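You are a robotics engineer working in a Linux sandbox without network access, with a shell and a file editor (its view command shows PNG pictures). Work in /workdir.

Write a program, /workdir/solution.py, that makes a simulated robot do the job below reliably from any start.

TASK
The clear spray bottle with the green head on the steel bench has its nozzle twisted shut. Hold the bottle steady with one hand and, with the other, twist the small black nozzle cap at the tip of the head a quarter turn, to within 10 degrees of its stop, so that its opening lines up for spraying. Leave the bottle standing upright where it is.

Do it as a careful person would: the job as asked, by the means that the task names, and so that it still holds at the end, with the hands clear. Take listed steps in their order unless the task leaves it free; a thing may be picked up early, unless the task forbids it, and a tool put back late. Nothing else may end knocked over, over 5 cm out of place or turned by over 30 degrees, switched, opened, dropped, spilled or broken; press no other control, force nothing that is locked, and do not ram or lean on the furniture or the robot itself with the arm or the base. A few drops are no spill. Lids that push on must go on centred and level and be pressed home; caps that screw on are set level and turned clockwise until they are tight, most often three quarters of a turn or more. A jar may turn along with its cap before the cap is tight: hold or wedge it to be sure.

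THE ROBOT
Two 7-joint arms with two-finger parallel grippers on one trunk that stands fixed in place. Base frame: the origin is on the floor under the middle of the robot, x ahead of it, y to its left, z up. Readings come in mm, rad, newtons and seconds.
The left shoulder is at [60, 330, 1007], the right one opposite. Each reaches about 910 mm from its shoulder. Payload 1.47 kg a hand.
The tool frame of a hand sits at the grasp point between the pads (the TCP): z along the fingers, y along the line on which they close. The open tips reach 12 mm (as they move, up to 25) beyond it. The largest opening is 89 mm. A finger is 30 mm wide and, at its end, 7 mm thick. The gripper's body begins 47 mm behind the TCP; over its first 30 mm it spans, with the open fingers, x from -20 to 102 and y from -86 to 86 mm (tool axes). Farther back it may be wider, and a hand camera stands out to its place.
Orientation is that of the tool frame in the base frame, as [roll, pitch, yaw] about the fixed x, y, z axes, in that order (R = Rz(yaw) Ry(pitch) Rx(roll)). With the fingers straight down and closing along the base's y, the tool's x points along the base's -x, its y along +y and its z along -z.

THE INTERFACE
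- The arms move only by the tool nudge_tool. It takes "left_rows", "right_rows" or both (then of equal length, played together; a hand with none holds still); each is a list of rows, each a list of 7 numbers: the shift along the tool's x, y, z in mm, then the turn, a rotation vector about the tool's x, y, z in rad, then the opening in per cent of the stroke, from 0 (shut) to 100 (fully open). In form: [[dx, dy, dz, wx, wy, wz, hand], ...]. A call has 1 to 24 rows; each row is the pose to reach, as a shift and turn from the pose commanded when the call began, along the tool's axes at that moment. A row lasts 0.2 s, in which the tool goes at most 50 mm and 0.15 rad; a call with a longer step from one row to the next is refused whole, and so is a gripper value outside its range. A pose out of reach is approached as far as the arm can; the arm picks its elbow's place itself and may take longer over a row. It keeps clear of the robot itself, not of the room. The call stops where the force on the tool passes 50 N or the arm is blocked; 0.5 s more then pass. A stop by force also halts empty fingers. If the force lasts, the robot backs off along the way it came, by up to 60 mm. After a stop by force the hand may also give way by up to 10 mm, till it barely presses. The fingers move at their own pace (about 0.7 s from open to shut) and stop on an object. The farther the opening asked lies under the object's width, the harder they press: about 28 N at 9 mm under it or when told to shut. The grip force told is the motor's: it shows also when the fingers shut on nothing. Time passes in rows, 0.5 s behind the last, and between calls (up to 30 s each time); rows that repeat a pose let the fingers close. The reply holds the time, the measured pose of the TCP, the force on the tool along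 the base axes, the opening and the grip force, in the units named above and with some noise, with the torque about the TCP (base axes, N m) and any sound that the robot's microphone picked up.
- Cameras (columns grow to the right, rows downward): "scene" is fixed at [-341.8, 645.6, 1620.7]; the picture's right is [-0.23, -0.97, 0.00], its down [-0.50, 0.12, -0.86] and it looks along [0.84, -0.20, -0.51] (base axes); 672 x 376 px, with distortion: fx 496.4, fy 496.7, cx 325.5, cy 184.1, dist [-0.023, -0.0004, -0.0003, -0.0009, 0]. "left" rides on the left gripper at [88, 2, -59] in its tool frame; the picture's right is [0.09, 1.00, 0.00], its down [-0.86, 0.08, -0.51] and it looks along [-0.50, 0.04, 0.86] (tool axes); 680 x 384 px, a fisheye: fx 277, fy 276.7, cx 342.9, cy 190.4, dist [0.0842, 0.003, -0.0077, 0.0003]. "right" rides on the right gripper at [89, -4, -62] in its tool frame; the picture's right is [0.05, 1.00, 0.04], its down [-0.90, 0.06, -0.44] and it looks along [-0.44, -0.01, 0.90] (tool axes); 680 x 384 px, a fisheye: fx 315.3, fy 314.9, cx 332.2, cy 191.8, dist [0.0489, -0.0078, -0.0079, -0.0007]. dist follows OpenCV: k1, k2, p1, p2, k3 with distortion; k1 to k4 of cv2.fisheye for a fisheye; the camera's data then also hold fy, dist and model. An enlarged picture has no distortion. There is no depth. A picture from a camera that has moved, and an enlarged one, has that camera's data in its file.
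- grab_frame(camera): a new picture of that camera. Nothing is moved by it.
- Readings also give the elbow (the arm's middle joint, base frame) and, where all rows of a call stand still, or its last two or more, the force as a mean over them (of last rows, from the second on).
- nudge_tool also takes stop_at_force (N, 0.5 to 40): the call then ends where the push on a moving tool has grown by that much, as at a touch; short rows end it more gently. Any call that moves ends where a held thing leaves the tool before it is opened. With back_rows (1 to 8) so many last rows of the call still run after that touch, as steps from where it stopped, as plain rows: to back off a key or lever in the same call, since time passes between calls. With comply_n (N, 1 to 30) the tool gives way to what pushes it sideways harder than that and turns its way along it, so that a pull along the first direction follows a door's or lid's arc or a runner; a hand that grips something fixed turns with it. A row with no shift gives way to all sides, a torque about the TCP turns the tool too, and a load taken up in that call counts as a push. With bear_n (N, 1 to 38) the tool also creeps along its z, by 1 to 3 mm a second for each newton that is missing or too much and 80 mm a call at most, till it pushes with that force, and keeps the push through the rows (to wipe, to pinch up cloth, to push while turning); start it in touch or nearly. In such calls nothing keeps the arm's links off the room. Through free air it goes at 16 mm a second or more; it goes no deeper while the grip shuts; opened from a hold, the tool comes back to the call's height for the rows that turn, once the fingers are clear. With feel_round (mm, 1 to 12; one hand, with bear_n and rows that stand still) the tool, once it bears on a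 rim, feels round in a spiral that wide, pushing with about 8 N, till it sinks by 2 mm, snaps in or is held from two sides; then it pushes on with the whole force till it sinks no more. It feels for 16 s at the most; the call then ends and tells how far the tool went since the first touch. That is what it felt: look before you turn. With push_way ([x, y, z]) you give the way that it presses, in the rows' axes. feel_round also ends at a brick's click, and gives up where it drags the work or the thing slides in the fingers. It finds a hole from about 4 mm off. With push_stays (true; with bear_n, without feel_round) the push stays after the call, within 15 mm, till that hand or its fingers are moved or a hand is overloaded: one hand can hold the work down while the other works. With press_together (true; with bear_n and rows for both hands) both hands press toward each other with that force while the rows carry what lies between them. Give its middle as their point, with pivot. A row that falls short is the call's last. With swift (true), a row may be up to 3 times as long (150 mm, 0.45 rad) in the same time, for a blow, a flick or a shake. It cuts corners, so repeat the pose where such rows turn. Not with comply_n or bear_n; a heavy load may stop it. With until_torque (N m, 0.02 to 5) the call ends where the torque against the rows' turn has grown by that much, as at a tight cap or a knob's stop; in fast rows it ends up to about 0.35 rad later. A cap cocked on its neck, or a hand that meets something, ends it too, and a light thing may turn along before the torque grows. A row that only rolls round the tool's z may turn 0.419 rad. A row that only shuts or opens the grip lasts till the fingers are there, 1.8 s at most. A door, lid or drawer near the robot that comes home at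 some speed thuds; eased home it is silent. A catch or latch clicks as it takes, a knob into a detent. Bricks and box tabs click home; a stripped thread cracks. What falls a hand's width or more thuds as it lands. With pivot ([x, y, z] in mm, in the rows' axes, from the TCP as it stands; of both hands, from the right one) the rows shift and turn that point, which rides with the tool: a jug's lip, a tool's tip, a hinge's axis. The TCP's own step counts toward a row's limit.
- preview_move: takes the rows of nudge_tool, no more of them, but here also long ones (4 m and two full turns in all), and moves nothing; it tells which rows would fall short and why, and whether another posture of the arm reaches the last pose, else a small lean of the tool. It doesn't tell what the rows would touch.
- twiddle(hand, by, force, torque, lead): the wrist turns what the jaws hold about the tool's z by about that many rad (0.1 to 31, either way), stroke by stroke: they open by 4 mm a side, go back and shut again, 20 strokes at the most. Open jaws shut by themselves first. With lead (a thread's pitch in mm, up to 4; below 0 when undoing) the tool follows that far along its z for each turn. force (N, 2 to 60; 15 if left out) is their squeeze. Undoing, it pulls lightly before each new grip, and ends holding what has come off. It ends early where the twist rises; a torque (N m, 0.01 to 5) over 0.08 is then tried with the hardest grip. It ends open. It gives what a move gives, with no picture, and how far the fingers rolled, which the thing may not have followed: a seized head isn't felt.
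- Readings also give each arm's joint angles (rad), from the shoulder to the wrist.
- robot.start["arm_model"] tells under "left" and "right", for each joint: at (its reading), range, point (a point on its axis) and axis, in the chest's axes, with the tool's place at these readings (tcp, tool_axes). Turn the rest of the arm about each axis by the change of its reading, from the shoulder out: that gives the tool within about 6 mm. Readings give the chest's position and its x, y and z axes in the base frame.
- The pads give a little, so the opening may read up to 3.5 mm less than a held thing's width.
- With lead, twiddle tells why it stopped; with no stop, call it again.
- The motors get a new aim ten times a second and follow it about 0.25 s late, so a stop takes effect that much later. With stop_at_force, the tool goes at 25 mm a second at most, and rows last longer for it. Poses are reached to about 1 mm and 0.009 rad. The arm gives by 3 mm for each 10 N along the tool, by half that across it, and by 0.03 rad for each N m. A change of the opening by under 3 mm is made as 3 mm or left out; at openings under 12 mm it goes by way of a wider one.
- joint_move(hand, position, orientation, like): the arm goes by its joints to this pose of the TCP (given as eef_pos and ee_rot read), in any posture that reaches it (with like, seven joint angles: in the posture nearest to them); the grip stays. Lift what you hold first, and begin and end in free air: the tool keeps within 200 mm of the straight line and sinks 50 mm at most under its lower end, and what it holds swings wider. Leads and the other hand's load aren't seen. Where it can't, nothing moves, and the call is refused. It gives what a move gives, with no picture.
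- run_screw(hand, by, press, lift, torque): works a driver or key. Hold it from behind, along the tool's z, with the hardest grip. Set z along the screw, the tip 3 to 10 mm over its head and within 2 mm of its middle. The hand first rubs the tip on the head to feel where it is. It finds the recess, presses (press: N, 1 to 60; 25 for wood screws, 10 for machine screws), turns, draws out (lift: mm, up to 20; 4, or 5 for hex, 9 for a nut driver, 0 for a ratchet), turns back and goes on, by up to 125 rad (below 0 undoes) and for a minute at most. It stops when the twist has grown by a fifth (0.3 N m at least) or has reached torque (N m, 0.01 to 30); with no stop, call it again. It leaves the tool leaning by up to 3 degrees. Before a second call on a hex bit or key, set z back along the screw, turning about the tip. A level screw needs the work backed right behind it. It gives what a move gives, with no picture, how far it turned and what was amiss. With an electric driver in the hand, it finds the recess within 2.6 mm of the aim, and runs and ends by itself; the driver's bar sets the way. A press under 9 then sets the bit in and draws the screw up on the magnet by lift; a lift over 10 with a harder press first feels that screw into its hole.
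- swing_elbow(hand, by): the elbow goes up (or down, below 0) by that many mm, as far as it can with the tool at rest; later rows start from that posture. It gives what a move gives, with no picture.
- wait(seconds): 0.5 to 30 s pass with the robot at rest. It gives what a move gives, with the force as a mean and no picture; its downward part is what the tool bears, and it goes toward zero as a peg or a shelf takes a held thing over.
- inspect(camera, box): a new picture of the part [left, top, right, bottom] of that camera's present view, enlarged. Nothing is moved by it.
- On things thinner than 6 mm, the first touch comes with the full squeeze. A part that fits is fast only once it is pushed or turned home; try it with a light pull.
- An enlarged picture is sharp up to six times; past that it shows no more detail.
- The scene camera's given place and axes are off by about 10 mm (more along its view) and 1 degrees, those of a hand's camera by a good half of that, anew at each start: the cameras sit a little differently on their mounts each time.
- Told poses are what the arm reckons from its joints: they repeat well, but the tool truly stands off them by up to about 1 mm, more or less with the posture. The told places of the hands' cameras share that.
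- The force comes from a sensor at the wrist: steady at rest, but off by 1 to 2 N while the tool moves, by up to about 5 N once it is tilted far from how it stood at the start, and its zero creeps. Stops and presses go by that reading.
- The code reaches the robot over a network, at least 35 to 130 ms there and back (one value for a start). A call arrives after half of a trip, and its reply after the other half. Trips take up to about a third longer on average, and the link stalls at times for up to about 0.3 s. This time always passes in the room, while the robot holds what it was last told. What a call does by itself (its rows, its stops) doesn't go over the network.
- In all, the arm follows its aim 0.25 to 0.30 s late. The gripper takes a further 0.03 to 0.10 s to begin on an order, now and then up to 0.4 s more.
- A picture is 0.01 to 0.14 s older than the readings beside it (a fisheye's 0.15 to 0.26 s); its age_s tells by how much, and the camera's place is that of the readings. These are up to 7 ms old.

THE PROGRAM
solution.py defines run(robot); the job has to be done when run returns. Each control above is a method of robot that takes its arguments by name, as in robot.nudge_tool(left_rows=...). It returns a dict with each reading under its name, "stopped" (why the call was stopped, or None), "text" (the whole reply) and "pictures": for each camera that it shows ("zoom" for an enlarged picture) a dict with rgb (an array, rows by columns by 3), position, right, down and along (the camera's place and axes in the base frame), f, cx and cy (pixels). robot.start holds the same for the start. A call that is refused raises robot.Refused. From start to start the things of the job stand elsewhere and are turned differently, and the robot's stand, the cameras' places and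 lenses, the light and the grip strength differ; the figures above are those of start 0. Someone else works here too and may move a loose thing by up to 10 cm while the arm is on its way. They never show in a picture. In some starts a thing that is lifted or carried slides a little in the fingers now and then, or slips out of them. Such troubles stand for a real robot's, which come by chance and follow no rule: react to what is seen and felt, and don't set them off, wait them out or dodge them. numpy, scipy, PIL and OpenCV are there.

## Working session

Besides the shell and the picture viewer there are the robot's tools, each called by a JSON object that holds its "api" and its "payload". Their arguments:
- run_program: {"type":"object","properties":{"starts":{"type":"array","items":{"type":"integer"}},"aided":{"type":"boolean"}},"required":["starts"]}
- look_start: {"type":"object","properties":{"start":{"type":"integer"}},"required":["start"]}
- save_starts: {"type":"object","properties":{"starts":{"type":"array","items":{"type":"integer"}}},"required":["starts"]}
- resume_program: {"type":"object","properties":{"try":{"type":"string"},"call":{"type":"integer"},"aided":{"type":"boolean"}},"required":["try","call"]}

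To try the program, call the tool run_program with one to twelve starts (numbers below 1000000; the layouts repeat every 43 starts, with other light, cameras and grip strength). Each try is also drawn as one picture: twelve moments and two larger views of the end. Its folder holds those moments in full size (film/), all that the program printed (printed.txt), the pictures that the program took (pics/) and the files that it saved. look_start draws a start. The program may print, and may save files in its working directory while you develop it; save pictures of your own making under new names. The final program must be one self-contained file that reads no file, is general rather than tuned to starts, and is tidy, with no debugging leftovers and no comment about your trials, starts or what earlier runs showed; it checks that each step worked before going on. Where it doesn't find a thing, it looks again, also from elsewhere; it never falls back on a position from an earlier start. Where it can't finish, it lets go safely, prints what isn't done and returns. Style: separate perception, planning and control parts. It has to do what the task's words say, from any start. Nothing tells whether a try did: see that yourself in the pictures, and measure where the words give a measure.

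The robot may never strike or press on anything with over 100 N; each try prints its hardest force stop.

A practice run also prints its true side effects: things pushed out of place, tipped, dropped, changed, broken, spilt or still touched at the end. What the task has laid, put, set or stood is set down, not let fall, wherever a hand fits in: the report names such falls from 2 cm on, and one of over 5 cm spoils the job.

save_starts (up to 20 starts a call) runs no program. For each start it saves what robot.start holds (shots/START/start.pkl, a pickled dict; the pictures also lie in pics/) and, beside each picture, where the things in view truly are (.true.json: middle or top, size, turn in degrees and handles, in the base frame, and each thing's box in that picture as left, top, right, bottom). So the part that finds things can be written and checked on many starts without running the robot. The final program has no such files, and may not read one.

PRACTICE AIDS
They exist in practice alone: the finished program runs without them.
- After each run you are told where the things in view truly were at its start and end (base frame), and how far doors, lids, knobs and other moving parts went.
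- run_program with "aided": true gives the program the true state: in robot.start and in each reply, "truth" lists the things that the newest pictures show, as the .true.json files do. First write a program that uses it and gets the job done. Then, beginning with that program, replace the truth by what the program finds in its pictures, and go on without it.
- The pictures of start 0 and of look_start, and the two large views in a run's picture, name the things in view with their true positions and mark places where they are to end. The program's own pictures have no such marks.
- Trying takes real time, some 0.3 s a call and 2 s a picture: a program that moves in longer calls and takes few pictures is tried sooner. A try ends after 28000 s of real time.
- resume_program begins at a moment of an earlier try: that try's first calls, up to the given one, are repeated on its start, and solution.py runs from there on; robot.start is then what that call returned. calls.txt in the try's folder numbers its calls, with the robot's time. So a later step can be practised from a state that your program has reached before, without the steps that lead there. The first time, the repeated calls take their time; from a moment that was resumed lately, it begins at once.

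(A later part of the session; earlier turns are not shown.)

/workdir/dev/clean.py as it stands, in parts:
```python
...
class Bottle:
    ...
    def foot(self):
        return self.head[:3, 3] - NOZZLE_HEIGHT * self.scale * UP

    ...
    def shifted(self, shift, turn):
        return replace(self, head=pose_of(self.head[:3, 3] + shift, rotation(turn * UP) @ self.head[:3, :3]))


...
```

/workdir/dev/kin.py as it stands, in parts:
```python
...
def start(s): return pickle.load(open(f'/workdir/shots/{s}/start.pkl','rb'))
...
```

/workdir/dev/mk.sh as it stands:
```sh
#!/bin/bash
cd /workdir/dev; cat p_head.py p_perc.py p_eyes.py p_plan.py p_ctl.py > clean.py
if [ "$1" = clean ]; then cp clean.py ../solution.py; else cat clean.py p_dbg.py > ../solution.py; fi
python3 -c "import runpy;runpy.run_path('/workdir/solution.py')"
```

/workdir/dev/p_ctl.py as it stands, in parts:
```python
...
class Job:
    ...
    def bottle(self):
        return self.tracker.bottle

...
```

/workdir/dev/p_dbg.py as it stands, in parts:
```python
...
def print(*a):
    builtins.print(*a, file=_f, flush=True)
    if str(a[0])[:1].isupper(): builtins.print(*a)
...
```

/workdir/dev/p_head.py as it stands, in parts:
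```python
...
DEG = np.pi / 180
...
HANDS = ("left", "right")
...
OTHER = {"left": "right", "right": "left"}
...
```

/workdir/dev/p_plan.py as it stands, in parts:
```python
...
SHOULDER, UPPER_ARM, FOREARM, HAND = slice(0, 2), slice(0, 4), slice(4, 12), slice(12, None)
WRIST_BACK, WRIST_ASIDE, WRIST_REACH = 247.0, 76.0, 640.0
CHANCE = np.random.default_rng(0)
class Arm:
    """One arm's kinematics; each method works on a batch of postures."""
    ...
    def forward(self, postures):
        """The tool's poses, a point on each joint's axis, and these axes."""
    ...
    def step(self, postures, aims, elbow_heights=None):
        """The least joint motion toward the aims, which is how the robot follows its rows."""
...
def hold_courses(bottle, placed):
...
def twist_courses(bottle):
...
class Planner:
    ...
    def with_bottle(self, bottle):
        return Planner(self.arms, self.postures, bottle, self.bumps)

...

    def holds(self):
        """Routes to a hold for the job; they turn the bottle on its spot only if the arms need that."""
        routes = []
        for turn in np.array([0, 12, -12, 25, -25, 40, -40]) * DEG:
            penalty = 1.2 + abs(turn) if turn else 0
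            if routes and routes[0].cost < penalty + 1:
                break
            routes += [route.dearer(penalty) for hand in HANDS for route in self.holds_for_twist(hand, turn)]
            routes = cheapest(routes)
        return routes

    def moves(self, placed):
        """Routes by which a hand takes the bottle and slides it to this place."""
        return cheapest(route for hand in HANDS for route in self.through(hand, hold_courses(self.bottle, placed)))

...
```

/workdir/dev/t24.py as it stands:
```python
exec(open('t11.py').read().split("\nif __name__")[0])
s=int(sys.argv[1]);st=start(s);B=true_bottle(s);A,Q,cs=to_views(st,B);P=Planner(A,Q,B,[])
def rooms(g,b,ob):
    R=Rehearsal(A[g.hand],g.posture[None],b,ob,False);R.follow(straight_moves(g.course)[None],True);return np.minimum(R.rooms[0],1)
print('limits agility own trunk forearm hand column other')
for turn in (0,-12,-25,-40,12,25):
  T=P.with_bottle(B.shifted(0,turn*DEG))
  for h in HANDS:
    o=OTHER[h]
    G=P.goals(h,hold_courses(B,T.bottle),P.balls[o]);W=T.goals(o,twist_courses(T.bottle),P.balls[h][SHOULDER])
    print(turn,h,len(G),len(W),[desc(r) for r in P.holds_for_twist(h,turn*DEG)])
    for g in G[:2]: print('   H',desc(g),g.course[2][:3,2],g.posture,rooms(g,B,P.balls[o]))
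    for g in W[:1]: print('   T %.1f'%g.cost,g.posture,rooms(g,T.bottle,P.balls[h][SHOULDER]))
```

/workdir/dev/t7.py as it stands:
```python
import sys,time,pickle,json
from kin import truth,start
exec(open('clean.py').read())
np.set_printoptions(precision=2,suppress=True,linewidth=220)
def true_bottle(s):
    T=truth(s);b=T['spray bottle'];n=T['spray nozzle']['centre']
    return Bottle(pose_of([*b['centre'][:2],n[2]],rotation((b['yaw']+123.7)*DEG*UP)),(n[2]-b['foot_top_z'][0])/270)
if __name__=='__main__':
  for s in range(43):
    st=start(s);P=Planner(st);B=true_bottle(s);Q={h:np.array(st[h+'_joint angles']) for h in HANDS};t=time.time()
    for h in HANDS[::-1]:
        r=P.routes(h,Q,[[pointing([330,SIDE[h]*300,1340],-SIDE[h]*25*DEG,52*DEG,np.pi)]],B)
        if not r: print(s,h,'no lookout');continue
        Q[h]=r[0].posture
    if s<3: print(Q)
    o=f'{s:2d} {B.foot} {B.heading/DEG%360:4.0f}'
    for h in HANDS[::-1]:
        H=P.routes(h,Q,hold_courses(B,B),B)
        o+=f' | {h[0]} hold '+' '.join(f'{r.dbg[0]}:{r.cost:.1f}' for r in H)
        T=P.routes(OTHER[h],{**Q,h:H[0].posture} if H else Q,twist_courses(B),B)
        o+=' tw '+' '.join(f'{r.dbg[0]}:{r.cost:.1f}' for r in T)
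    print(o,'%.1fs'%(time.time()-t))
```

{"api": "run_program", "payload": {"starts": [49,60,63,64,65,66,67,68,69,70,71,72], "aided": true}}

```text
start 49: the program ran to its end; ended at 136 s after 140 calls; force stops 0; side effects: none; picture: runs/020_start49/film.png
truly, at the start (base frame, mm): spray bottle middle [824.0, -81.0, 938.0], turned 57.0 degrees; spray nozzle middle [774.0, -82.0, 1089.0], turned to 0.0 degrees (shut 0.0, open 90.0)
truly, at the end (base frame, mm): spray bottle middle [824.0, -81.0, 938.0], turned 57.0 degrees; spray nozzle middle [774.0, -81.0, 1089.0], turned to 90.0 degrees (shut 0.0, open 90.0); dryer start button middle [680.0, -690.0, 1148.0], slid to -0.0 (shut 0.0, open 4.0)
truly, parts that move: spray nozzle turns from 0 (shut) to 90 (open) degrees: 0 at the start, 0 to 90 on the way, 90 at the end; dryer start button slides from 0 (shut) to 4 (open) mm: -0 at the start, -0 to -0 on the way, -0 at the end; spray trigger turns from 0 (shut) to 20 (open) degrees: -0 at the start, -0 to -0 on the way, -0 at the end; steel bench drawer slides from 0 (shut) to 588 (open) mm: 0 at the start, 0 to 0 on the way, 0 at the end
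TWISTED 90.5 True

start 60: the program ran to its end; ended at 150 s after 156 calls; force stops 0; side effects: none; picture: runs/020_start60/film.png
truly, at the start (base frame, mm): spray bottle middle [388.0, -176.0, 1013.0], turned 10.0 degrees; spray nozzle middle [351.0, -138.0, 1176.0], turned to 0.0 degrees (shut 0.0, open 90.0); spray head middle [385.0, -172.0, 1154.0], turned 10.0 degrees; spray trigger middle [364.0, -151.0, 1146.0], turned to -0.0 degrees (shut 0.0, open 20.0)
truly, at the end (base frame, mm): spray bottle middle [390.0, -175.0, 1013.0], turned 10.0 degrees; spray nozzle middle [352.0, -136.0, 1176.0], turned to 90.0 degrees (shut 0.0, open 90.0); spray trigger middle [365.0, -149.0, 1146.0], turned to -0.0 degrees (shut 0.0, open 20.0); spray head middle [386.0, -171.0, 1154.0], turned 10.0 degrees; sponge middle [486.0, -406.0, 900.0]; dish brush middle [674.0, -252.0, 904.0], turned -131.0 degrees
truly, parts that move: spray nozzle turns from 0 (shut) to 90 (open) degrees: 0 at the start, 0 to 90 on the way, 90 at the end; spray trigger turns from 0 (shut) to 20 (open) degrees: -0 at the start, -0 to -0 on the way, -0 at the end; dryer start button slides from 0 (shut) to 4 (open) mm: -0 at the start, -0 to -0 on the way, -0 at the end
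TWISTED 90.4 True

start 63: the program ran to its end; ended at 132 s after 142 calls; force stops 0; side effects: none; picture: runs/020_start63/film.png
truly, at the start (base frame, mm): spray bottle middle [680.0, 14.0, 1045.0], turned 58.0 degrees; spray nozzle middle [625.0, 12.0, 1211.0], turned to 0.0 degrees (shut 0.0, open 90.0); spray trigger middle [644.0, 13.0, 1180.0], turned to -0.0 degrees (shut 0.0, open 20.0); spray head middle [674.0, 14.0, 1188.0], turned 58.0 degrees
truly, at the end (base frame, mm): spray bottle middle [681.0, 14.0, 1045.0], turned 58.0 degrees; spray nozzle middle [627.0, 12.0, 1211.0], turned to 90.0 degrees (shut 0.0, open 90.0); spray trigger middle [645.0, 12.0, 1180.0], turned to -0.0 degrees (shut 0.0, open 20.0); spray head middle [675.0, 13.0, 1188.0], turned 58.0 degrees
truly, parts that move: spray nozzle turns from 0 (shut) to 90 (open) degrees: 0 at the start, 0 to 90 on the way, 90 at the end; spray trigger turns from 0 (shut) to 20 (open) degrees: -0 at the start, -0 to -0 on the way, -0 at the end; dryer start button slides from 0 (shut) to 4 (open) mm: -0 at the start, -0 to -0 on the way, -0 at the end
TWISTED 90.4 True

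start 64: the program ran to its end; ended at 128 s after 134 calls; force stops 0; side effects: none; picture: runs/020_start64/film.png
truly, at the start (base frame, mm): spray bottle middle [786.0, -15.0, 919.0], turned 10.0 degrees; spray nozzle middle [753.0, 20.0, 1064.0], turned to 0.0 degrees (shut 0.0, open 90.0)
truly, at the end (base frame, mm): spray bottle middle [787.0, -15.0, 919.0], turned 10.0 degrees; spray nozzle middle [753.0, 19.0, 1064.0], turned to 90.0 degrees (shut 0.0, open 90.0)
truly, parts that move: spray nozzle turns from 0 (shut) to 90 (open) degrees: 0 at the start, 0 to 90 on the way, 90 at the end; spray trigger turns from 0 (shut) to 20 (open) degrees: -0 at the start, -0 to -0 on the way, -0 at the end; steel bench drawer slides from 0 (shut) to 567 (open) mm: 0 at the start, 0 to 0 on the way, 0 at the end
TWISTED 90.5 True

start 65: the program ran to its end; ended at 147 s after 182 calls; force stops 0; side effects: none; picture: runs/020_start65/film.png
truly, at the start (base frame, mm): spray bottle middle [812.0, 40.0, 1005.0], turned 78.0 degrees; spray nozzle middle [763.0, 20.0, 1167.0], turned to 0.0 degrees (shut 0.0, open 90.0)
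truly, at the end (base frame, mm): spray bottle middle [812.0, 40.0, 1005.0], turned 78.0 degrees; spray nozzle middle [763.0, 20.0, 1167.0], turned to 0.0 degrees (shut 0.0, open 90.0); spray trigger middle [780.0, 27.0, 1136.0], turned to -0.0 degrees (shut 0.0, open 20.0); spray head middle [807.0, 38.0, 1144.0], turned 78.0 degrees
truly, parts that move: spray nozzle turns from 0 (shut) to 90 (open) degrees: 0 at the start, 0 to 0 on the way, 0 at the end; spray trigger turns from 0 (shut) to 20 (open) degrees: -0 at the start, -0 to -0 on the way, -0 at the end; dryer start button slides from 0 (shut) to 4 (open) mm: -0 at the start, -0 to -0 on the way, -0 at the end
Trying again: the two hands cannot both reach the bottle.
Trying again: the two hands cannot both reach the bottle.
Trying again: the two hands cannot both reach the bottle.
Trying again: the two hands cannot both reach the bottle.
Trying again: the two hands cannot both reach the bottle.
Not done: twisting the nozzle open (the two hands cannot both reach the bottle).

start 66: the program ran to its end; ended at 308 s after 299 calls; force stops 0; side effects: none; picture: runs/020_start66/film.png
truly, at the start (base frame, mm): spray bottle middle [769.0, 75.0, 948.0], turned -60.0 degrees; spray nozzle middle [791.0, 120.0, 1099.0], turned to 0.0 degrees (shut 0.0, open 90.0)
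truly, at the end (base frame, mm): spray bottle middle [765.0, 76.0, 948.0], turned -61.0 degrees; spray nozzle middle [787.0, 120.0, 1099.0], turned to 90.0 degrees (shut 0.0, open 90.0)
truly, parts that move: spray nozzle turns from 0 (shut) to 90 (open) degrees: 0 at the start, 0 to 90 on the way, 90 at the end; spray trigger turns from 0 (shut) to 20 (open) degrees: -0 at the start, -0 to -0 on the way, -0 at the end; steel bench drawer slides from 0 (shut) to 588 (open) mm: 0 at the start, 0 to 0 on the way, 0 at the end
TWISTED 90.3 True

start 67: the program ran to its end; ended at 139 s after 140 calls; force stops 0; side effects: none; picture: runs/020_start67/film.png
truly, at the start (base frame, mm): spray bottle middle [663.0, -219.0, 909.0], turned 20.0 degrees; spray nozzle middle [624.0, -191.0, 1054.0], turned to 0.0 degrees (shut 0.0, open 90.0); spray trigger middle [637.0, -201.0, 1027.0], turned to -0.0 degrees (shut 0.0, open 20.0); spray head middle [659.0, -216.0, 1034.0], turned 20.0 degrees
truly, at the end (base frame, mm): spray bottle middle [662.0, -217.0, 909.0], turned 20.0 degrees; spray nozzle middle [624.0, -189.0, 1054.0], turned to 90.0 degrees (shut 0.0, open 90.0); spray head middle [658.0, -214.0, 1034.0], turned 20.0 degrees; spray trigger middle [637.0, -199.0, 1027.0], turned to -0.0 degrees (shut 0.0, open 20.0)
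truly, parts that move: spray nozzle turns from 0 (shut) to 90 (open) degrees: 0 at the start, 0 to 90 on the way, 90 at the end; spray trigger turns from 0 (shut) to 20 (open) degrees: -0 at the start, -0 to -0 on the way, -0 at the end; dryer start button slides from 0 (shut) to 4 (open) mm: -0 at the start, -0 to -0 on the way, -0 at the end
TWISTED 90.6 True

start 68: the program ran to its end; ended at 133 s after 142 calls; force stops 0; side effects: none; picture: runs/020_start68/film.png
truly, at the start (base frame, mm): spray bottle middle [634.0, -121.0, 1050.0], turned 34.0 degrees; spray nozzle middle [583.0, -100.0, 1217.0], turned to 0.0 degrees (shut 0.0, open 90.0); spray trigger middle [600.0, -107.0, 1186.0], turned to -0.0 degrees (shut 0.0, open 20.0); spray head middle [629.0, -119.0, 1194.0], turned 34.0 degrees
truly, at the end (base frame, mm): spray bottle middle [634.0, -121.0, 1050.0], turned 33.0 degrees; spray nozzle middle [583.0, -100.0, 1217.0], turned to 90.0 degrees (shut 0.0, open 90.0); spray trigger middle [601.0, -107.0, 1186.0], turned to -0.0 degrees (shut 0.0, open 20.0); spray head middle [629.0, -119.0, 1194.0], turned 33.0 degrees
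truly, parts that move: spray nozzle turns from 0 (shut) to 90 (open) degrees: 0 at the start, 0 to 90 on the way, 90 at the end; spray trigger turns from 0 (shut) to 20 (open) degrees: -0 at the start, -0 to -0 on the way, -0 at the end
TWISTED 90.7 True

start 69: the program ran to its end; ended at 143 s after 138 calls; force stops 0; side effects: none; picture: runs/020_start69/film.png
truly, at the start (base frame, mm): spray bottle middle [731.0, 69.0, 923.0], turned -18.0 degrees; spray nozzle middle [718.0, 116.0, 1070.0], turned to 0.0 degrees (shut 0.0, open 90.0)
truly, at the end (base frame, mm): spray bottle middle [731.0, 69.0, 923.0], turned -18.0 degrees; spray nozzle middle [718.0, 116.0, 1070.0], turned to 90.0 degrees (shut 0.0, open 90.0); spray trigger middle [722.0, 100.0, 1042.0], turned to -0.0 degrees (shut 0.0, open 20.0)
truly, parts that move: spray nozzle turns from 0 (shut) to 90 (open) degrees: 0 at the start, 0 to 90 on the way, 90 at the end; spray trigger turns from 0 (shut) to 20 (open) degrees: -0 at the start, -0 to -0 on the way, -0 at the end; steel bench drawer slides from 0 (shut) to 574 (open) mm: 0 at the start, 0 to 0 on the way, 0 at the end
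TWISTED 89.9 True

start 70: the program ran to its end; ended at 296 s after 298 calls; force stops 0; side effects: none; picture: runs/020_start70/film.png
truly, at the start (base frame, mm): spray bottle middle [819.0, -35.0, 903.0], turned -36.0 degrees; spray nozzle middle [821.0, 13.0, 1046.0], turned to 0.0 degrees (shut 0.0, open 90.0)
truly, at the end (base frame, mm): spray bottle middle [820.0, -35.0, 903.0], turned -37.0 degrees; spray nozzle middle [822.0, 12.0, 1046.0], turned to 90.0 degrees (shut 0.0, open 90.0)
truly, parts that move: spray nozzle turns from 0 (shut) to 90 (open) degrees: 0 at the start, 0 to 90 on the way, 90 at the end; spray trigger turns from 0 (shut) to 20 (open) degrees: -0 at the start, -0 to -0 on the way, -0 at the end; steel bench drawer slides from 0 (shut) to 560 (open) mm: 0 at the start, 0 to 0 on the way, 0 at the end
TWISTED 91.6 True

start 71: the program ran to its end; ended at 151 s after 168 calls; force stops 0; side effects: none; picture: runs/020_start71/film.png
truly, at the start (base frame, mm): spray bottle middle [694.0, -99.0, 1006.0], turned -53.0 degrees; spray nozzle middle [711.0, -49.0, 1166.0], turned to 0.0 degrees (shut 0.0, open 90.0); spray head middle [696.0, -94.0, 1144.0], turned -53.0 degrees; spray trigger middle [706.0, -66.0, 1136.0], turned to -0.0 degrees (shut 0.0, open 20.0)
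truly, at the end (base frame, mm): spray bottle middle [695.0, -100.0, 1006.0], turned -53.0 degrees; spray nozzle middle [712.0, -50.0, 1166.0], turned to 90.0 degrees (shut 0.0, open 90.0)
truly, parts that move: spray nozzle turns from 0 (shut) to 90 (open) degrees: 0 at the start, 0 to 90 on the way, 90 at the end; spray trigger turns from 0 (shut) to 20 (open) degrees: -0 at the start, -0 to -0 on the way, -0 at the end
TWISTED 90.2 True

start 72: the program ran to its end; ended at 136 s after 145 calls; force stops 0; side effects: none; picture: runs/020_start72/film.png
truly, at the start (base frame, mm): spray bottle middle [729.0, -137.0, 920.0], turned 89.0 degrees; spray nozzle middle [689.0, -164.0, 1066.0], turned to 0.0 degrees (shut 0.0, open 90.0); spray trigger middle [702.0, -155.0, 1039.0], turned to -0.0 degrees (shut 0.0, open 20.0)
truly, at the end (base frame, mm): spray bottle middle [729.0, -137.0, 920.0], turned 89.0 degrees; spray nozzle middle [689.0, -164.0, 1066.0], turned to 90.0 degrees (shut 0.0, open 90.0); spray trigger middle [703.0, -155.0, 1039.0], turned to -0.0 degrees (shut 0.0, open 20.0); spray head middle [725.0, -140.0, 1046.0], turned 89.0 degrees; clean paper cup middle [808.0, -476.0, 1313.0], turned -68.0 degrees
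truly, parts that move: spray nozzle turns from 0 (shut) to 90 (open) degrees: 0 at the start, 0 to 90 on the way, 90 at the end; spray trigger turns from 0 (shut) to 20 (open) degrees: -0 at the start, -0 to -0 on the way, -0 at the end; dryer start button slides from 0 (shut) to 4 (open) mm: -0 at the start, -0 to -0 on the way, -0 at the end; steel bench drawer slides from 0 (shut) to 570 (open) mm: 0 at the start, 0 to 0 on the way, 0 at the end
TWISTED 90.9 True
```

```bash
cd /workdir/dev && grep "locate\|HOLDS\|WORK" ../runs/020_start65/dbg.txt | cut -c1-200 | head -12; sed -i 's/for turn in (0,-12,-25,-40,12,25)/for turn in map(int,sys.argv[2:])/' t24.py; python3 t24.py 22 0 -12 12; grep "HOLDS\|WORK\|TRAVEL.*dev \(0\.[1-9]\|[1-9]\)" ../runs/020_*/dbg.txt | cut -c1-200
```

```text
   locate n1 [ 784.19   46.39 1200.  ] hd -159.2 lean 0.5 s 1.030 misfit 2.3 sd 36.2 ERR [ 21.53 -17.04  32.8 ] true hd -158 tilt 0 now 0.0
   locate n2 [ 805.83   40.37 1183.32] hd -157.6 lean 0.9 s 1.050 misfit 4.3 sd 16.0 ERR [ 4.34 -2.43 15.57] true hd -158 tilt 0 now 0.0
   locate n3 [ 820.15   38.68 1167.45] hd -157.7 lean 0.5 s 1.092 misfit 10.2 sd 9.2 ERR [-5.92  4.41 -0.01] true hd -158 tilt 0 now 0.0
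   locate n4 [ 819.54   39.78 1167.02] hd -157.5 lean 0.4 s 1.089 misfit 11.6 sd 7.9 ERR [-5.92  3.35 -0.34] true hd -158 tilt 0 now 0.0
   locate n5 [ 819.9    39.7  1167.01] hd -157.6 lean 0.4 s 1.089 misfit 12.2 sd 7.7 ERR [-6.19  3.5  -0.33] true hd -158 tilt 0 now 0.0
   locate n6 [ 811.31   39.21 1167.49] hd -157.3 lean 0.1 s 1.074 misfit 20.3 sd 3.8 ERR [1.2  0.92 0.52] true hd -158 tilt 0 now 0.0
   locate n7 [ 803.87   40.91 1171.48] hd -156.3 lean 1.3 s 1.043 misfit 82.2 sd 2.2 ERR [ 5.75 -2.8   4.07] true hd -158 tilt 0 now 0.0
  HOLDS 0.0s []
   locate n7 [ 811.29   39.3  1167.33] hd -157.3 lean 0.2 s 1.074 misfit 21.7 sd 3.7 ERR [1.16 0.84 0.36] true hd -158 tilt 0 now 0.0
   locate n7 [ 811.18   39.24 1167.51] hd -157.3 lean 0.1 s 1.074 misfit 20.7 sd 3.8 ERR [1.27 0.83 0.55] true hd -158 tilt 0 now 0.0
  HOLDS 0.0s []
   locate n7 [ 811.14   39.27 1167.46] hd -157.3 lean 0.1 s 1.075 misfit 22.2 sd 3.6 ERR [1.37 0.78 0.55] true hd -158 tilt 0 now 0.0
limits agility own trunk forearm hand column other
0 left 0 34 []
   T 0.4 [ 0.1   0.42  0.59  1.91  0.37 -0.79 -0.51] [1.   1.   1.   1.   0.94 1.   1.   1.  ]
0 right 12 21 ['right c0.9 dip2 up turn0']
   H right c0.6 dip2 up turn0 [ 0.21  0.98 -0.03] [ 0.3   0.9  -0.54  1.07  1.98  1.55 -1.86] [1.   0.62 1.   1.   0.52 1.   1.   1.  ]
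   H right c0.6 dip2 up turn0 [ 0.21  0.98 -0.03] [ 0.41  0.97 -0.79  1.08  2.16  1.64 -1.82] [1.   0.63 1.   1.   0.52 1.   1.   1.  ]
   T 0.5 [ 1.61  0.91 -1.39  1.54 -0.86  0.57  0.23] [1. 1. 1. 1. 1. 1. 1. 1.]
-12 left 0 61 []
   T 0.4 [ 0.83  0.49 -0.09  1.7   0.87 -0.8  -0.64] [1.   1.   1.   1.   0.97 1.   1.   1.  ]
-12 right 13 50 ['right c0.9 dip2 up turn12']
   H right c0.6 dip2 up turn12 [ 0.21  0.98 -0.03] [ 0.24  0.88 -0.42  1.06  1.9   1.5  -1.88] [1.   0.67 1.   1.   0.52 1.   1.   1.  ]
   H right c0.6 dip2 up turn12 [ 0.21  0.98 -0.03] [ 0.37  0.94 -0.71  1.07  2.1   1.61 -1.84] [1.   0.68 1.   1.   0.52 1.   1.   1.  ]
   T 0.5 [-1.43 -0.92  1.53  1.76 -1.16  0.16  0.52] [1. 1. 1. 1. 1. 1. 1. 1.]
12 left 0 30 []
   T 0.4 [-0.51  0.66  1.19  1.95  0.01 -0.66 -0.61] [1.   1.   1.   1.   0.91 1.   1.   1.  ]
12 right 0 18 []
   T 0.5 [ 1.37  1.03 -1.19  1.09 -0.68  0.99  0.06] [1.   1.   1.   1.   0.95 1.   1.   1.  ]
../runs/020_start49/dbg.txt:  HOLDS 2.3s [('right', 0.95, 'dip 2 up 1 turn 0')]
../runs/020_start60/dbg.txt:  HOLDS 5.6s [('right', 5.09, 'dip 28 up 0 turn 25')]
../runs/020_start60/dbg.txt:  TRAVEL right cost 5.09 [ 0.98 -0.93  0.38  2.69  2.34 -0.94  1.47] dev 0.16
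../runs/020_start63/dbg.txt:  HOLDS 2.9s [('right', 1.08, 'dip 10 up 1 turn 0')]
../runs/020_start64/dbg.txt:  HOLDS 2.9s [('right', 0.82, 'dip 28 up 0 turn 0')]
../runs/020_start65/dbg.txt:  HOLDS 0.0s []
../runs/020_start65/dbg.txt:  HOLDS 0.0s []
../runs/020_start65/dbg.txt:  HOLDS 0.0s []
../runs/020_start65/dbg.txt:  HOLDS 0.0s []
../runs/020_start65/dbg.txt:  HOLDS 0.0s []
../runs/020_start65/dbg.txt:  HOLDS 0.0s []
../runs/020_start66/dbg.txt:  HOLDS 0.0s []
../runs/020_start66/dbg.txt:  WORKPLACE 2.7s [ 765.11   73.69 1101.38] 102.91251770611808
../runs/020_start66/dbg.txt:  HOLDS 2.3s [('right', 0.67, 'dip 28 up 0 turn 0')]
../runs/020_start67/dbg.txt:  HOLDS 1.8s [('right', 1.36, 'dip 28 up 0 turn 0')]
../runs/020_start68/dbg.txt:  HOLDS 3.7s [('right', 0.9, 'dip 10 up 1 turn 0')]
../runs/020_start69/dbg.txt:  HOLDS 2.4s [('right', 0.65, 'dip 28 up 0 turn 0')]
../runs/020_start70/dbg.txt:  HOLDS 0.0s []
../runs/020_start70/dbg.txt:  WORKPLACE 2.8s [ 819.82  -35.86 1045.68] 107.14909835896303
../runs/020_start70/dbg.txt:  HOLDS 2.4s [('right', 0.91, 'dip 28 up 0 turn 0')]
../runs/020_start71/dbg.txt:  HOLDS 1.8s [('right', 1.92, 'dip 20 up 0 turn 12')]
../runs/020_start72/dbg.txt:  HOLDS 2.3s [('left', 0.67, 'dip 10 up 1 turn 0')]
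```

```bash
cd /workdir/dev && cat > t25.py <<'EOF'
exec(open('t11.py').read().split("\nif __name")[0])
st=start(22);A={h:Arm(st,h) for h in HANDS};a=A['right'];print(a.low,a.high)
q=np.array([0.3,0.9,-0.54,1.07,1.98,1.55,-1.86])
for e in np.arange(1.4,0.2,-.1):
    q[3]=e;T,p,ax=a.forward(q[None]);x,y,z,_=np.linalg.inv(T[0])@np.r_[a.points[1],1]
    print('%.1f'%e,np.linalg.norm(p[0,5]-p[0,1]).round(),np.hypot(np.hypot(x,y)-WRIST_ASIDE,z+WRIST_BACK).round(),a.step(q[None],T).agility*100)
def need(a,course):
    x,y,z,_=(np.linalg.inv(course)@np.r_[a.points[1],1]).T
    return np.hypot(np.hypot(x,y)-WRIST_ASIDE,z+WRIST_BACK).max()
for s in range(43):
    B=true_bottle(s);print(s,B.foot.round(),{h:(round(min(need(A[h],c) for c in hold_courses(B,B))),round(min(need(A[OTHER[h]],c) for c in twist_courses(B)))) for h in HANDS})
EOF
python3 t25.py
```

```text
[-3.05 -2.02 -3.05 -0.05 -3.05 -1.66 -3.05] [3.05 2.06 3.05 3.16 3.05 3.11 3.05]
1.4 570.0 557.0 [11.86]
1.3 585.0 573.0 [11.05]
1.2 598.0 588.0 [10.14]
1.1 610.0 601.0 [9.14]
1.0 620.0 613.0 [8.07]
0.9 629.0 623.0 [6.92]
0.8 636.0 631.0 [5.72]
0.7 642.0 638.0 [4.46]
0.6 646.0 643.0 [3.17]
0.5 648.0 646.0 [1.87]
0.4 649.0 647.0 [0.68]
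0.3 648.0 647.0 [0.99]
0 [525. 857. 819.] {'left': (531, 953), 'right': (1028, 385)}
1 [748. 137. 813.] {'left': (459, 758), 'right': (565, 409)}
2 [564. 130. 890.] {'left': (325, 658), 'right': (415, 250)}
3 [793.  24. 807.] {'left': (711, 513), 'right': (553, 473)}
4 [ 469. -321.  813.] {'left': (505, 717), 'right': (455, 730)}
5 [792. -59. 796.] {'left': (563, 805), 'right': (534, 568)}
6 [824. -81. 818.] {'left': (842, 482), 'right': (566, 564)}
7 [781. 124. 801.] {'left': (491, 1098), 'right': (765, 731)}
8 [559. -30. 908.] {'left': (358, 693), 'right': (353, 355)}
9 [681.  43. 817.] {'left': (544, 498), 'right': (457, 363)}
10 [588. -73. 903.] {'left': (624, 300), 'right': (360, 466)}
11 [547. -91. 804.] {'left': (378, 699), 'right': (358, 387)}
12 [ 705. -199.  794.] {'left': (572, 655), 'right': (402, 540)}
13 [ 654. -106.  803.] {'left': (588, 423), 'right': (369, 416)}
14 [823.  41. 812.] {'left': (737, 541), 'right': (590, 496)}
15 [755.  68. 911.] {'left': (609, 495), 'right': (664, 597)}
16 [582.  18. 797.] {'left': (411, 304), 'right': (514, 556)}
17 [ 388. -176.  883.] {'left': (509, 406), 'right': (93, 299)}
18 [764.  51. 908.] {'left': (489, 953), 'right': (606, 604)}
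19 [ 703. -166.  809.] {'left': (545, 883), 'right': (544, 702)}
20 [680.  14. 914.] {'left': (706, 435), 'right': (453, 427)}
21 [786. -15. 803.] {'left': (559, 677), 'right': (525, 485)}
22 [812.  40. 876.] {'left': (768, 523), 'right': (638, 563)}
23 [769.  76. 828.] {'left': (519, 1126), 'right': (824, 822)}
24 [ 663. -219.  795.] {'left': (659, 387), 'right': (349, 495)}
25 [ 634. -121.  917.] {'left': (652, 407), 'right': (344, 435)}
26 [731.  69. 805.] {'left': (454, 894), 'right': (574, 516)}
27 [819. -35. 788.] {'left': (577, 971), 'right': (638, 699)}
28 [694. -99. 879.] {'left': (496, 935), 'right': (604, 706)}
29 [ 729. -137.  803.] {'left': (634, 374), 'right': (614, 684)}
30 [ 611. -127.  815.] {'left': (527, 265), 'right': (487, 618)}
31 [749. -25. 812.] {'left': (713, 434), 'right': (555, 534)}
32 [697.  17. 906.] {'left': (442, 848), 'right': (510, 506)}
33 [727. -24. 913.] {'left': (624, 516), 'right': (466, 452)}
34 [699. -94. 786.] {'left': (524, 614), 'right': (418, 447)}
35 [741. 159. 804.] {'left': (696, 515), 'right': (616, 430)}
36 [ 589. -169.  800.] {'left': (713, 266), 'right': (294, 425)}
37 [644.  81. 901.] {'left': (577, 483), 'right': (445, 342)}
38 [656.  -5. 901.] {'left': (415, 778), 'right': (449, 446)}
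39 [ 591. -136.  872.] {'left': (437, 854), 'right': (550, 641)}
40 [ 617. -158.  899.] {'left': (690, 353), 'right': (315, 444)}
41 [587. -13. 882.] {'left': (432, 555), 'right': (346, 321)}
42 [736. -74. 901.] {'left': (520, 767), 'right': (472, 534)}
```

```bash
cd /workdir/dev && python3 - <<'EOF'
s=open('p_plan.py').read()
def rep(a,b,n=1):
    global s
    assert s.count(a)==n,(a,s.count(a)); s=s.replace(a,b)
rep('''    def holds(self):
        """Routes to a hold for the job; they turn the bottle on its spot only if the arms need that."""
''','''    def square_holds(self):
        """Routes to a hold for the job; they turn the bottle on its spot only if the arms need that."""
''')
rep('''    def moves(self, placed):''','''    def holds(self):
        """As square_holds; but at the end of its reach a hand may come askew, so that its jaws turn the bottle."""
        for skew in (0, -8 * DEG, 8 * DEG):
            routes = self.with_bottle(self.bottle.shifted(0, skew)).square_holds()
            if routes:
                break
        return routes

    def moves(self, placed):''')
rep("247.0, 76.0, 640.0","247.0, 76.0, 642.0")
open('p_plan.py','w').write(s)
EOF
./mk.sh; python3 t11.py 22 27 7 23 17
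```

```text
22 [812.  40. 876.]  202 v[0.1 0.1 0.1 0.1] ['right c0.9 dip2 up turn0'] 1.7s
27 [819. -35. 788.]   88 v[0.1 0.  0.  0. ] ['right c2.6 dip20 dn turn12'] 1.4s
 7 [781. 124. 801.]   81 v[0.1 0.1 0.  0.1] ['WORK', array([0., 0.]), 40] 3.2s
23 [769.  76. 828.]   64 v[0.1 0.1 0.  0. ] ['WORK', array([0., 0.]), 40] 2.7s
17 [ 388. -176.  883.]  134 v[0.1 0.1 0.  0.1] ['right c2.6 dip20 dn turn0', 'right c5.0 dip20 dn turn12'] 4.7s
```

{"api": "run_program", "payload": {"starts": [65,73,74,75,77,78,79,80,81,82,83,84], "aided": true}}

```text
start 65: the program ran to its end; ended at 247 s after 256 calls; force stops 0; side effects: none; picture: runs/021_start65/film.png
truly, at the start (base frame, mm): spray bottle middle [812.0, 40.0, 1005.0], turned 78.0 degrees; spray nozzle middle [763.0, 20.0, 1167.0], turned to 0.0 degrees (shut 0.0, open 90.0)
truly, at the end (base frame, mm): spray bottle middle [813.0, 41.0, 1005.0], turned 78.0 degrees; spray nozzle middle [764.0, 21.0, 1167.0], turned to 89.6 degrees (shut 0.0, open 90.0); spray trigger middle [780.0, 28.0, 1136.0], turned to -0.0 degrees (shut 0.0, open 20.0); spray head middle [808.0, 39.0, 1144.0], turned 78.0 degrees
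truly, parts that move: spray nozzle turns from 0 (shut) to 90 (open) degrees: 0 at the start, 0 to 89.7 on the way, 89.6 at the end; spray trigger turns from 0 (shut) to 20 (open) degrees: -0 at the start, -0 to -0 on the way, -0 at the end; dryer start button slides from 0 (shut) to 4 (open) mm: -0 at the start, -0 to -0 on the way, -0 at the end; steel bench drawer slides from 0 (shut) to 630 (open) mm: 0 at the start, 0 to 0 on the way, 0 at the end
Trying again: the left hand cannot get to the cap.
Trying again: the left hand cannot get to the cap.
TWISTED 90.8 True

start 73: the program ran to its end; ended at 133 s after 138 calls; force stops 0; side effects: none; picture: runs/021_start73/film.png
truly, at the start (base frame, mm): spray bottle middle [611.0, -127.0, 932.0], turned 87.0 degrees; spray nozzle middle [569.0, -152.0, 1081.0], turned to 0.0 degrees (shut 0.0, open 90.0); spray head middle [607.0, -129.0, 1060.0], turned 87.0 degrees; spray trigger middle [583.0, -143.0, 1053.0], turned to -0.0 degrees (shut 0.0, open 20.0)
truly, at the end (base frame, mm): spray bottle middle [611.0, -127.0, 932.0], turned 87.0 degrees; spray nozzle middle [569.0, -152.0, 1081.0], turned to 90.0 degrees (shut 0.0, open 90.0); spray trigger middle [584.0, -143.0, 1053.0], turned to -0.0 degrees (shut 0.0, open 20.0); spray head middle [607.0, -129.0, 1060.0], turned 87.0 degrees
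truly, parts that move: spray nozzle turns from 0 (shut) to 90 (open) degrees: 0 at the start, 0 to 90 on the way, 90 at the end; spray trigger turns from 0 (shut) to 20 (open) degrees: -0 at the start, -0 to -0 on the way, -0 at the end
TWISTED 90.1 True

start 74: the program ran to its end; ended at 176 s after 194 calls; force stops 0; side effects: none; picture: runs/021_start74/film.png
truly, at the start (base frame, mm): spray bottle middle [749.0, -25.0, 929.0], turned 75.0 degrees; spray nozzle middle [703.0, -41.0, 1077.0], turned to 0.0 degrees (shut 0.0, open 90.0); spray trigger middle [719.0, -36.0, 1049.0], turned to -0.0 degrees (shut 0.0, open 20.0); spray head middle [745.0, -27.0, 1056.0], turned 75.0 degrees
truly, at the end (base frame, mm): spray bottle middle [749.0, -24.0, 929.0], turned 76.0 degrees; spray nozzle middle [703.0, -41.0, 1077.0], turned to 90.0 degrees (shut 0.0, open 90.0); spray trigger middle [719.0, -35.0, 1049.0], turned to -0.0 degrees (shut 0.0, open 20.0); spray head middle [744.0, -26.0, 1056.0], turned 76.0 degrees
truly, parts that move: spray nozzle turns from 0 (shut) to 90 (open) degrees: 0 at the start, 0 to 90 on the way, 90 at the end; spray trigger turns from 0 (shut) to 20 (open) degrees: -0 at the start, -0 to -0 on the way, -0 at the end; dryer start button slides from 0 (shut) to 4 (open) mm: -0 at the start, -0 to -0 on the way, -0 at the end; steel bench drawer slides from 0 (shut) to 573 (open) mm: 0 at the start, 0 to 0 on the way, 0 at the end
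TWISTED 89.9 True

start 75: the program ran to its end; ended at 134 s after 139 calls; force stops 0; side effects: none; picture: runs/021_start75/film.png
truly, at the start (base frame, mm): spray bottle middle [697.0, 17.0, 1037.0], turned -17.0 degrees; spray nozzle middle [680.0, 68.0, 1202.0], turned to 0.0 degrees (shut 0.0, open 90.0)
truly, at the end (base frame, mm): spray bottle middle [697.0, 17.0, 1037.0], turned -17.0 degrees; spray nozzle middle [680.0, 68.0, 1202.0], turned to 90.0 degrees (shut 0.0, open 90.0); spray head middle [695.0, 22.0, 1179.0], turned -17.0 degrees; spray trigger middle [686.0, 51.0, 1171.0], turned to -0.0 degrees (shut 0.0, open 20.0)
truly, parts that move: spray nozzle turns from 0 (shut) to 90 (open) degrees: 0 at the start, 0 to 90 on the way, 90 at the end; spray trigger turns from 0 (shut) to 20 (open) degrees: -0 at the start, -0 to -0 on the way, -0 at the end; steel bench drawer slides from 0 (shut) to 642 (open) mm: 0 at the start, 0 to 0 on the way, 0 at the end
TWISTED 90.5 True

start 77: the program ran to its end; ended at 142 s after 135 calls; force stops 0; side effects: none; picture: runs/021_start77/film.png
truly, at the start (base frame, mm): spray bottle middle [699.0, -94.0, 902.0], turned 2.0 degrees; spray nozzle middle [671.0, -55.0, 1047.0], turned to 0.0 degrees (shut 0.0, open 90.0); spray trigger middle [681.0, -68.0, 1020.0], turned to -0.0 degrees (shut 0.0, open 20.0); spray head middle [696.0, -90.0, 1027.0], turned 2.0 degrees
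truly, at the end (base frame, mm): spray bottle middle [699.0, -92.0, 902.0], turned 3.0 degrees; spray nozzle middle [671.0, -54.0, 1047.0], turned to 90.0 degrees (shut 0.0, open 90.0); spray head middle [696.0, -88.0, 1027.0], turned 3.0 degrees; spray trigger middle [680.0, -67.0, 1020.0], turned to -0.0 degrees (shut 0.0, open 20.0)
truly, parts that move: spray nozzle turns from 0 (shut) to 90 (open) degrees: 0 at the start, 0 to 90 on the way, 90 at the end; spray trigger turns from 0 (shut) to 20 (open) degrees: -0 at the start, -0 to -0 on the way, -0 at the end; dryer start button slides from 0 (shut) to 4 (open) mm: -0 at the start, -0 to -0 on the way, -0 at the end; steel bench drawer slides from 0 (shut) to 565 (open) mm: 0 at the start, 0 to 0 on the way, 0 at the end
TWISTED 90.6 True

start 78: the program ran to its end; ended at 133 s after 140 calls; force stops 0; side effects: none; picture: runs/021_start78/film.png
truly, at the start (base frame, mm): spray bottle middle [741.0, 159.0, 920.0], turned 80.0 degrees; spray nozzle middle [697.0, 139.0, 1067.0], turned to 0.0 degrees (shut 0.0, open 90.0)
truly, at the end (base frame, mm): spray bottle middle [740.0, 160.0, 920.0], turned 80.0 degrees; spray nozzle middle [696.0, 140.0, 1067.0], turned to 90.0 degrees (shut 0.0, open 90.0); spray trigger middle [711.0, 147.0, 1039.0], turned to -0.0 degrees (shut 0.0, open 20.0); spray head middle [735.0, 158.0, 1047.0], turned 80.0 degrees
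truly, parts that move: spray nozzle turns from 0 (shut) to 90 (open) degrees: 0 at the start, 0 to 90 on the way, 90 at the end; spray trigger turns from 0 (shut) to 20 (open) degrees: -0 at the start, -0 to -0 on the way, -0 at the end; steel bench drawer slides from 0 (shut) to 570 (open) mm: 0 at the start, 0 to 0 on the way, 0 at the end
TWISTED 89.8 True

start 79: the program ran to its end; ended at 184 s after 161 calls; force stops 0; side effects: none; picture: runs/021_start79/film.png
truly, at the start (base frame, mm): spray bottle middle [589.0, -169.0, 915.0], turned 42.0 degrees; spray nozzle middle [543.0, -157.0, 1061.0], turned to 0.0 degrees (shut 0.0, open 90.0); spray trigger middle [559.0, -161.0, 1034.0], turned to -0.0 degrees (shut 0.0, open 20.0); spray head middle [585.0, -168.0, 1041.0], turned 42.0 degrees
truly, at the end (base frame, mm): spray bottle middle [589.0, -168.0, 915.0], turned 43.0 degrees; spray nozzle middle [542.0, -157.0, 1061.0], turned to 90.0 degrees (shut 0.0, open 90.0); spray head middle [584.0, -167.0, 1041.0], turned 43.0 degrees; spray trigger middle [558.0, -161.0, 1034.0], turned to -0.0 degrees (shut 0.0, open 20.0)
truly, parts that move: spray nozzle turns from 0 (shut) to 90 (open) degrees: 0 at the start, 0 to 90 on the way, 90 at the end; spray trigger turns from 0 (shut) to 20 (open) degrees: -0 at the start, -0 to -0 on the way, -0 at the end; dryer start button slides from 0 (shut) to 4 (open) mm: -0 at the start, -0 to -0 on the way, -0 at the end
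Trying again: the left arm took another posture than planned.
TWISTED 90.5 True

start 80: the program ran to its end; ended at 133 s after 139 calls; force stops 0; side effects: none; picture: runs/021_start80/film.png
truly, at the start (base frame, mm): spray bottle middle [644.0, 81.0, 1032.0], turned 50.0 degrees; spray nozzle middle [590.0, 87.0, 1197.0], turned to 0.0 degrees (shut 0.0, open 90.0); spray trigger middle [609.0, 85.0, 1166.0], turned to -0.0 degrees (shut 0.0, open 20.0); spray head middle [639.0, 82.0, 1174.0], turned 50.0 degrees
truly, at the end (base frame, mm): spray bottle middle [644.0, 83.0, 1032.0], turned 50.0 degrees; spray nozzle middle [590.0, 88.0, 1197.0], turned to 90.0 degrees (shut 0.0, open 90.0); spray trigger middle [608.0, 86.0, 1166.0], turned to -0.0 degrees (shut 0.0, open 20.0); spray head middle [638.0, 83.0, 1174.0], turned 50.0 degrees
truly, parts that move: spray nozzle turns from 0 (shut) to 90 (open) degrees: 0 at the start, 0 to 90 on the way, 90 at the end; spray trigger turns from 0 (shut) to 20 (open) degrees: -0 at the start, -0 to -0 on the way, -0 at the end
TWISTED 91.1 True

start 81: the program ran to its end; ended at 126 s after 138 calls; force stops 0; side effects: none; picture: runs/021_start81/film.png
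truly, at the start (base frame, mm): spray bottle middle [656.0, -5.0, 1032.0], turned -12.0 degrees; spray nozzle middle [636.0, 46.0, 1198.0], turned to 0.0 degrees (shut 0.0, open 90.0); spray head middle [654.0, 0.0, 1175.0], turned -12.0 degrees; spray trigger middle [643.0, 29.0, 1167.0], turned to -0.0 degrees (shut 0.0, open 20.0)
truly, at the end (base frame, mm): spray bottle middle [657.0, -6.0, 1032.0], turned -12.0 degrees; spray nozzle middle [637.0, 45.0, 1198.0], turned to 89.9 degrees (shut 0.0, open 90.0); spray head middle [655.0, -1.0, 1175.0], turned -12.0 degrees; spray trigger middle [644.0, 27.0, 1167.0], turned to -0.0 degrees (shut 0.0, open 20.0)
truly, parts that move: spray nozzle turns from 0 (shut) to 90 (open) degrees: 0 at the start, 0 to 89.9 on the way, 89.9 at the end; spray trigger turns from 0 (shut) to 20 (open) degrees: -0 at the start, -0 to -0 on the way, -0 at the end
TWISTED 90.2 True

start 82: the program ran to its end; ended at 142 s after 143 calls; force stops 0; side effects: none; picture: runs/021_start82/film.png
truly, at the start (base frame, mm): spray bottle middle [591.0, -136.0, 999.0], turned -58.0 degrees; spray nozzle middle [612.0, -87.0, 1159.0], turned to 0.0 degrees (shut 0.0, open 90.0); spray head middle [593.0, -131.0, 1137.0], turned -58.0 degrees; spray trigger middle [605.0, -104.0, 1129.0], turned to -0.0 degrees (shut 0.0, open 20.0)
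truly, at the end (base frame, mm): spray bottle middle [590.0, -137.0, 999.0], turned -58.0 degrees; spray nozzle middle [612.0, -89.0, 1159.0], turned to 89.8 degrees (shut 0.0, open 90.0); spray head middle [592.0, -132.0, 1137.0], turned -58.0 degrees; spray trigger middle [604.0, -105.0, 1129.0], turned to -0.0 degrees (shut 0.0, open 20.0)
truly, parts that move: spray nozzle turns from 0 (shut) to 90 (open) degrees: 0 at the start, 0 to 89.8 on the way, 89.8 at the end; spray trigger turns from 0 (shut) to 20 (open) degrees: -0 at the start, -0 to -0 on the way, -0 at the end
TWISTED 90.9 True

start 83: the program ran to its end; ended at 135 s after 140 calls; force stops 0; side effects: none; picture: runs/021_start83/film.png
truly, at the start (base frame, mm): spray bottle middle [617.0, -158.0, 1028.0], turned 36.0 degrees; spray nozzle middle [566.0, -140.0, 1191.0], turned to 0.0 degrees (shut 0.0, open 90.0); spray trigger middle [584.0, -146.0, 1161.0], turned to -0.0 degrees (shut 0.0, open 20.0); spray head middle [612.0, -156.0, 1169.0], turned 36.0 degrees
truly, at the end (base frame, mm): spray bottle middle [618.0, -157.0, 1028.0], turned 36.0 degrees; spray nozzle middle [567.0, -139.0, 1191.0], turned to 90.0 degrees (shut 0.0, open 90.0); spray trigger middle [584.0, -146.0, 1161.0], turned to -0.0 degrees (shut 0.0, open 20.0); spray head middle [612.0, -156.0, 1169.0], turned 36.0 degrees
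truly, parts that move: spray nozzle turns from 0 (shut) to 90 (open) degrees: 0 at the start, 0 to 90 on the way, 90 at the end; spray trigger turns from 0 (shut) to 20 (open) degrees: -0 at the start, -0 to -0 on the way, -0 at the end
TWISTED 90.1 True

start 84: the program ran to its end; ended at 154 s after 144 calls; force stops 0; side effects: none; picture: runs/021_start84/film.png
truly, at the start (base frame, mm): spray bottle middle [587.0, -13.0, 1012.0], turned 17.0 degrees; spray nozzle middle [545.0, 21.0, 1175.0], turned to 0.0 degrees (shut 0.0, open 90.0); spray trigger middle [559.0, 10.0, 1145.0], turned to -0.0 degrees (shut 0.0, open 20.0); spray head middle [582.0, -9.0, 1153.0], turned 17.0 degrees
truly, at the end (base frame, mm): spray bottle middle [587.0, -13.0, 1012.0], turned 16.0 degrees; spray nozzle middle [545.0, 21.0, 1175.0], turned to 89.9 degrees (shut 0.0, open 90.0); spray trigger middle [560.0, 9.0, 1145.0], turned to -0.0 degrees (shut 0.0, open 20.0); spray head middle [583.0, -10.0, 1153.0], turned 16.0 degrees
truly, parts that move: spray nozzle turns from 0 (shut) to 90 (open) degrees: 0 at the start, 0 to 89.9 on the way, 89.9 at the end; spray trigger turns from 0 (shut) to 20 (open) degrees: -0 at the start, -0 to -0 on the way, -0 at the end
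TWISTED 89.9 True
```

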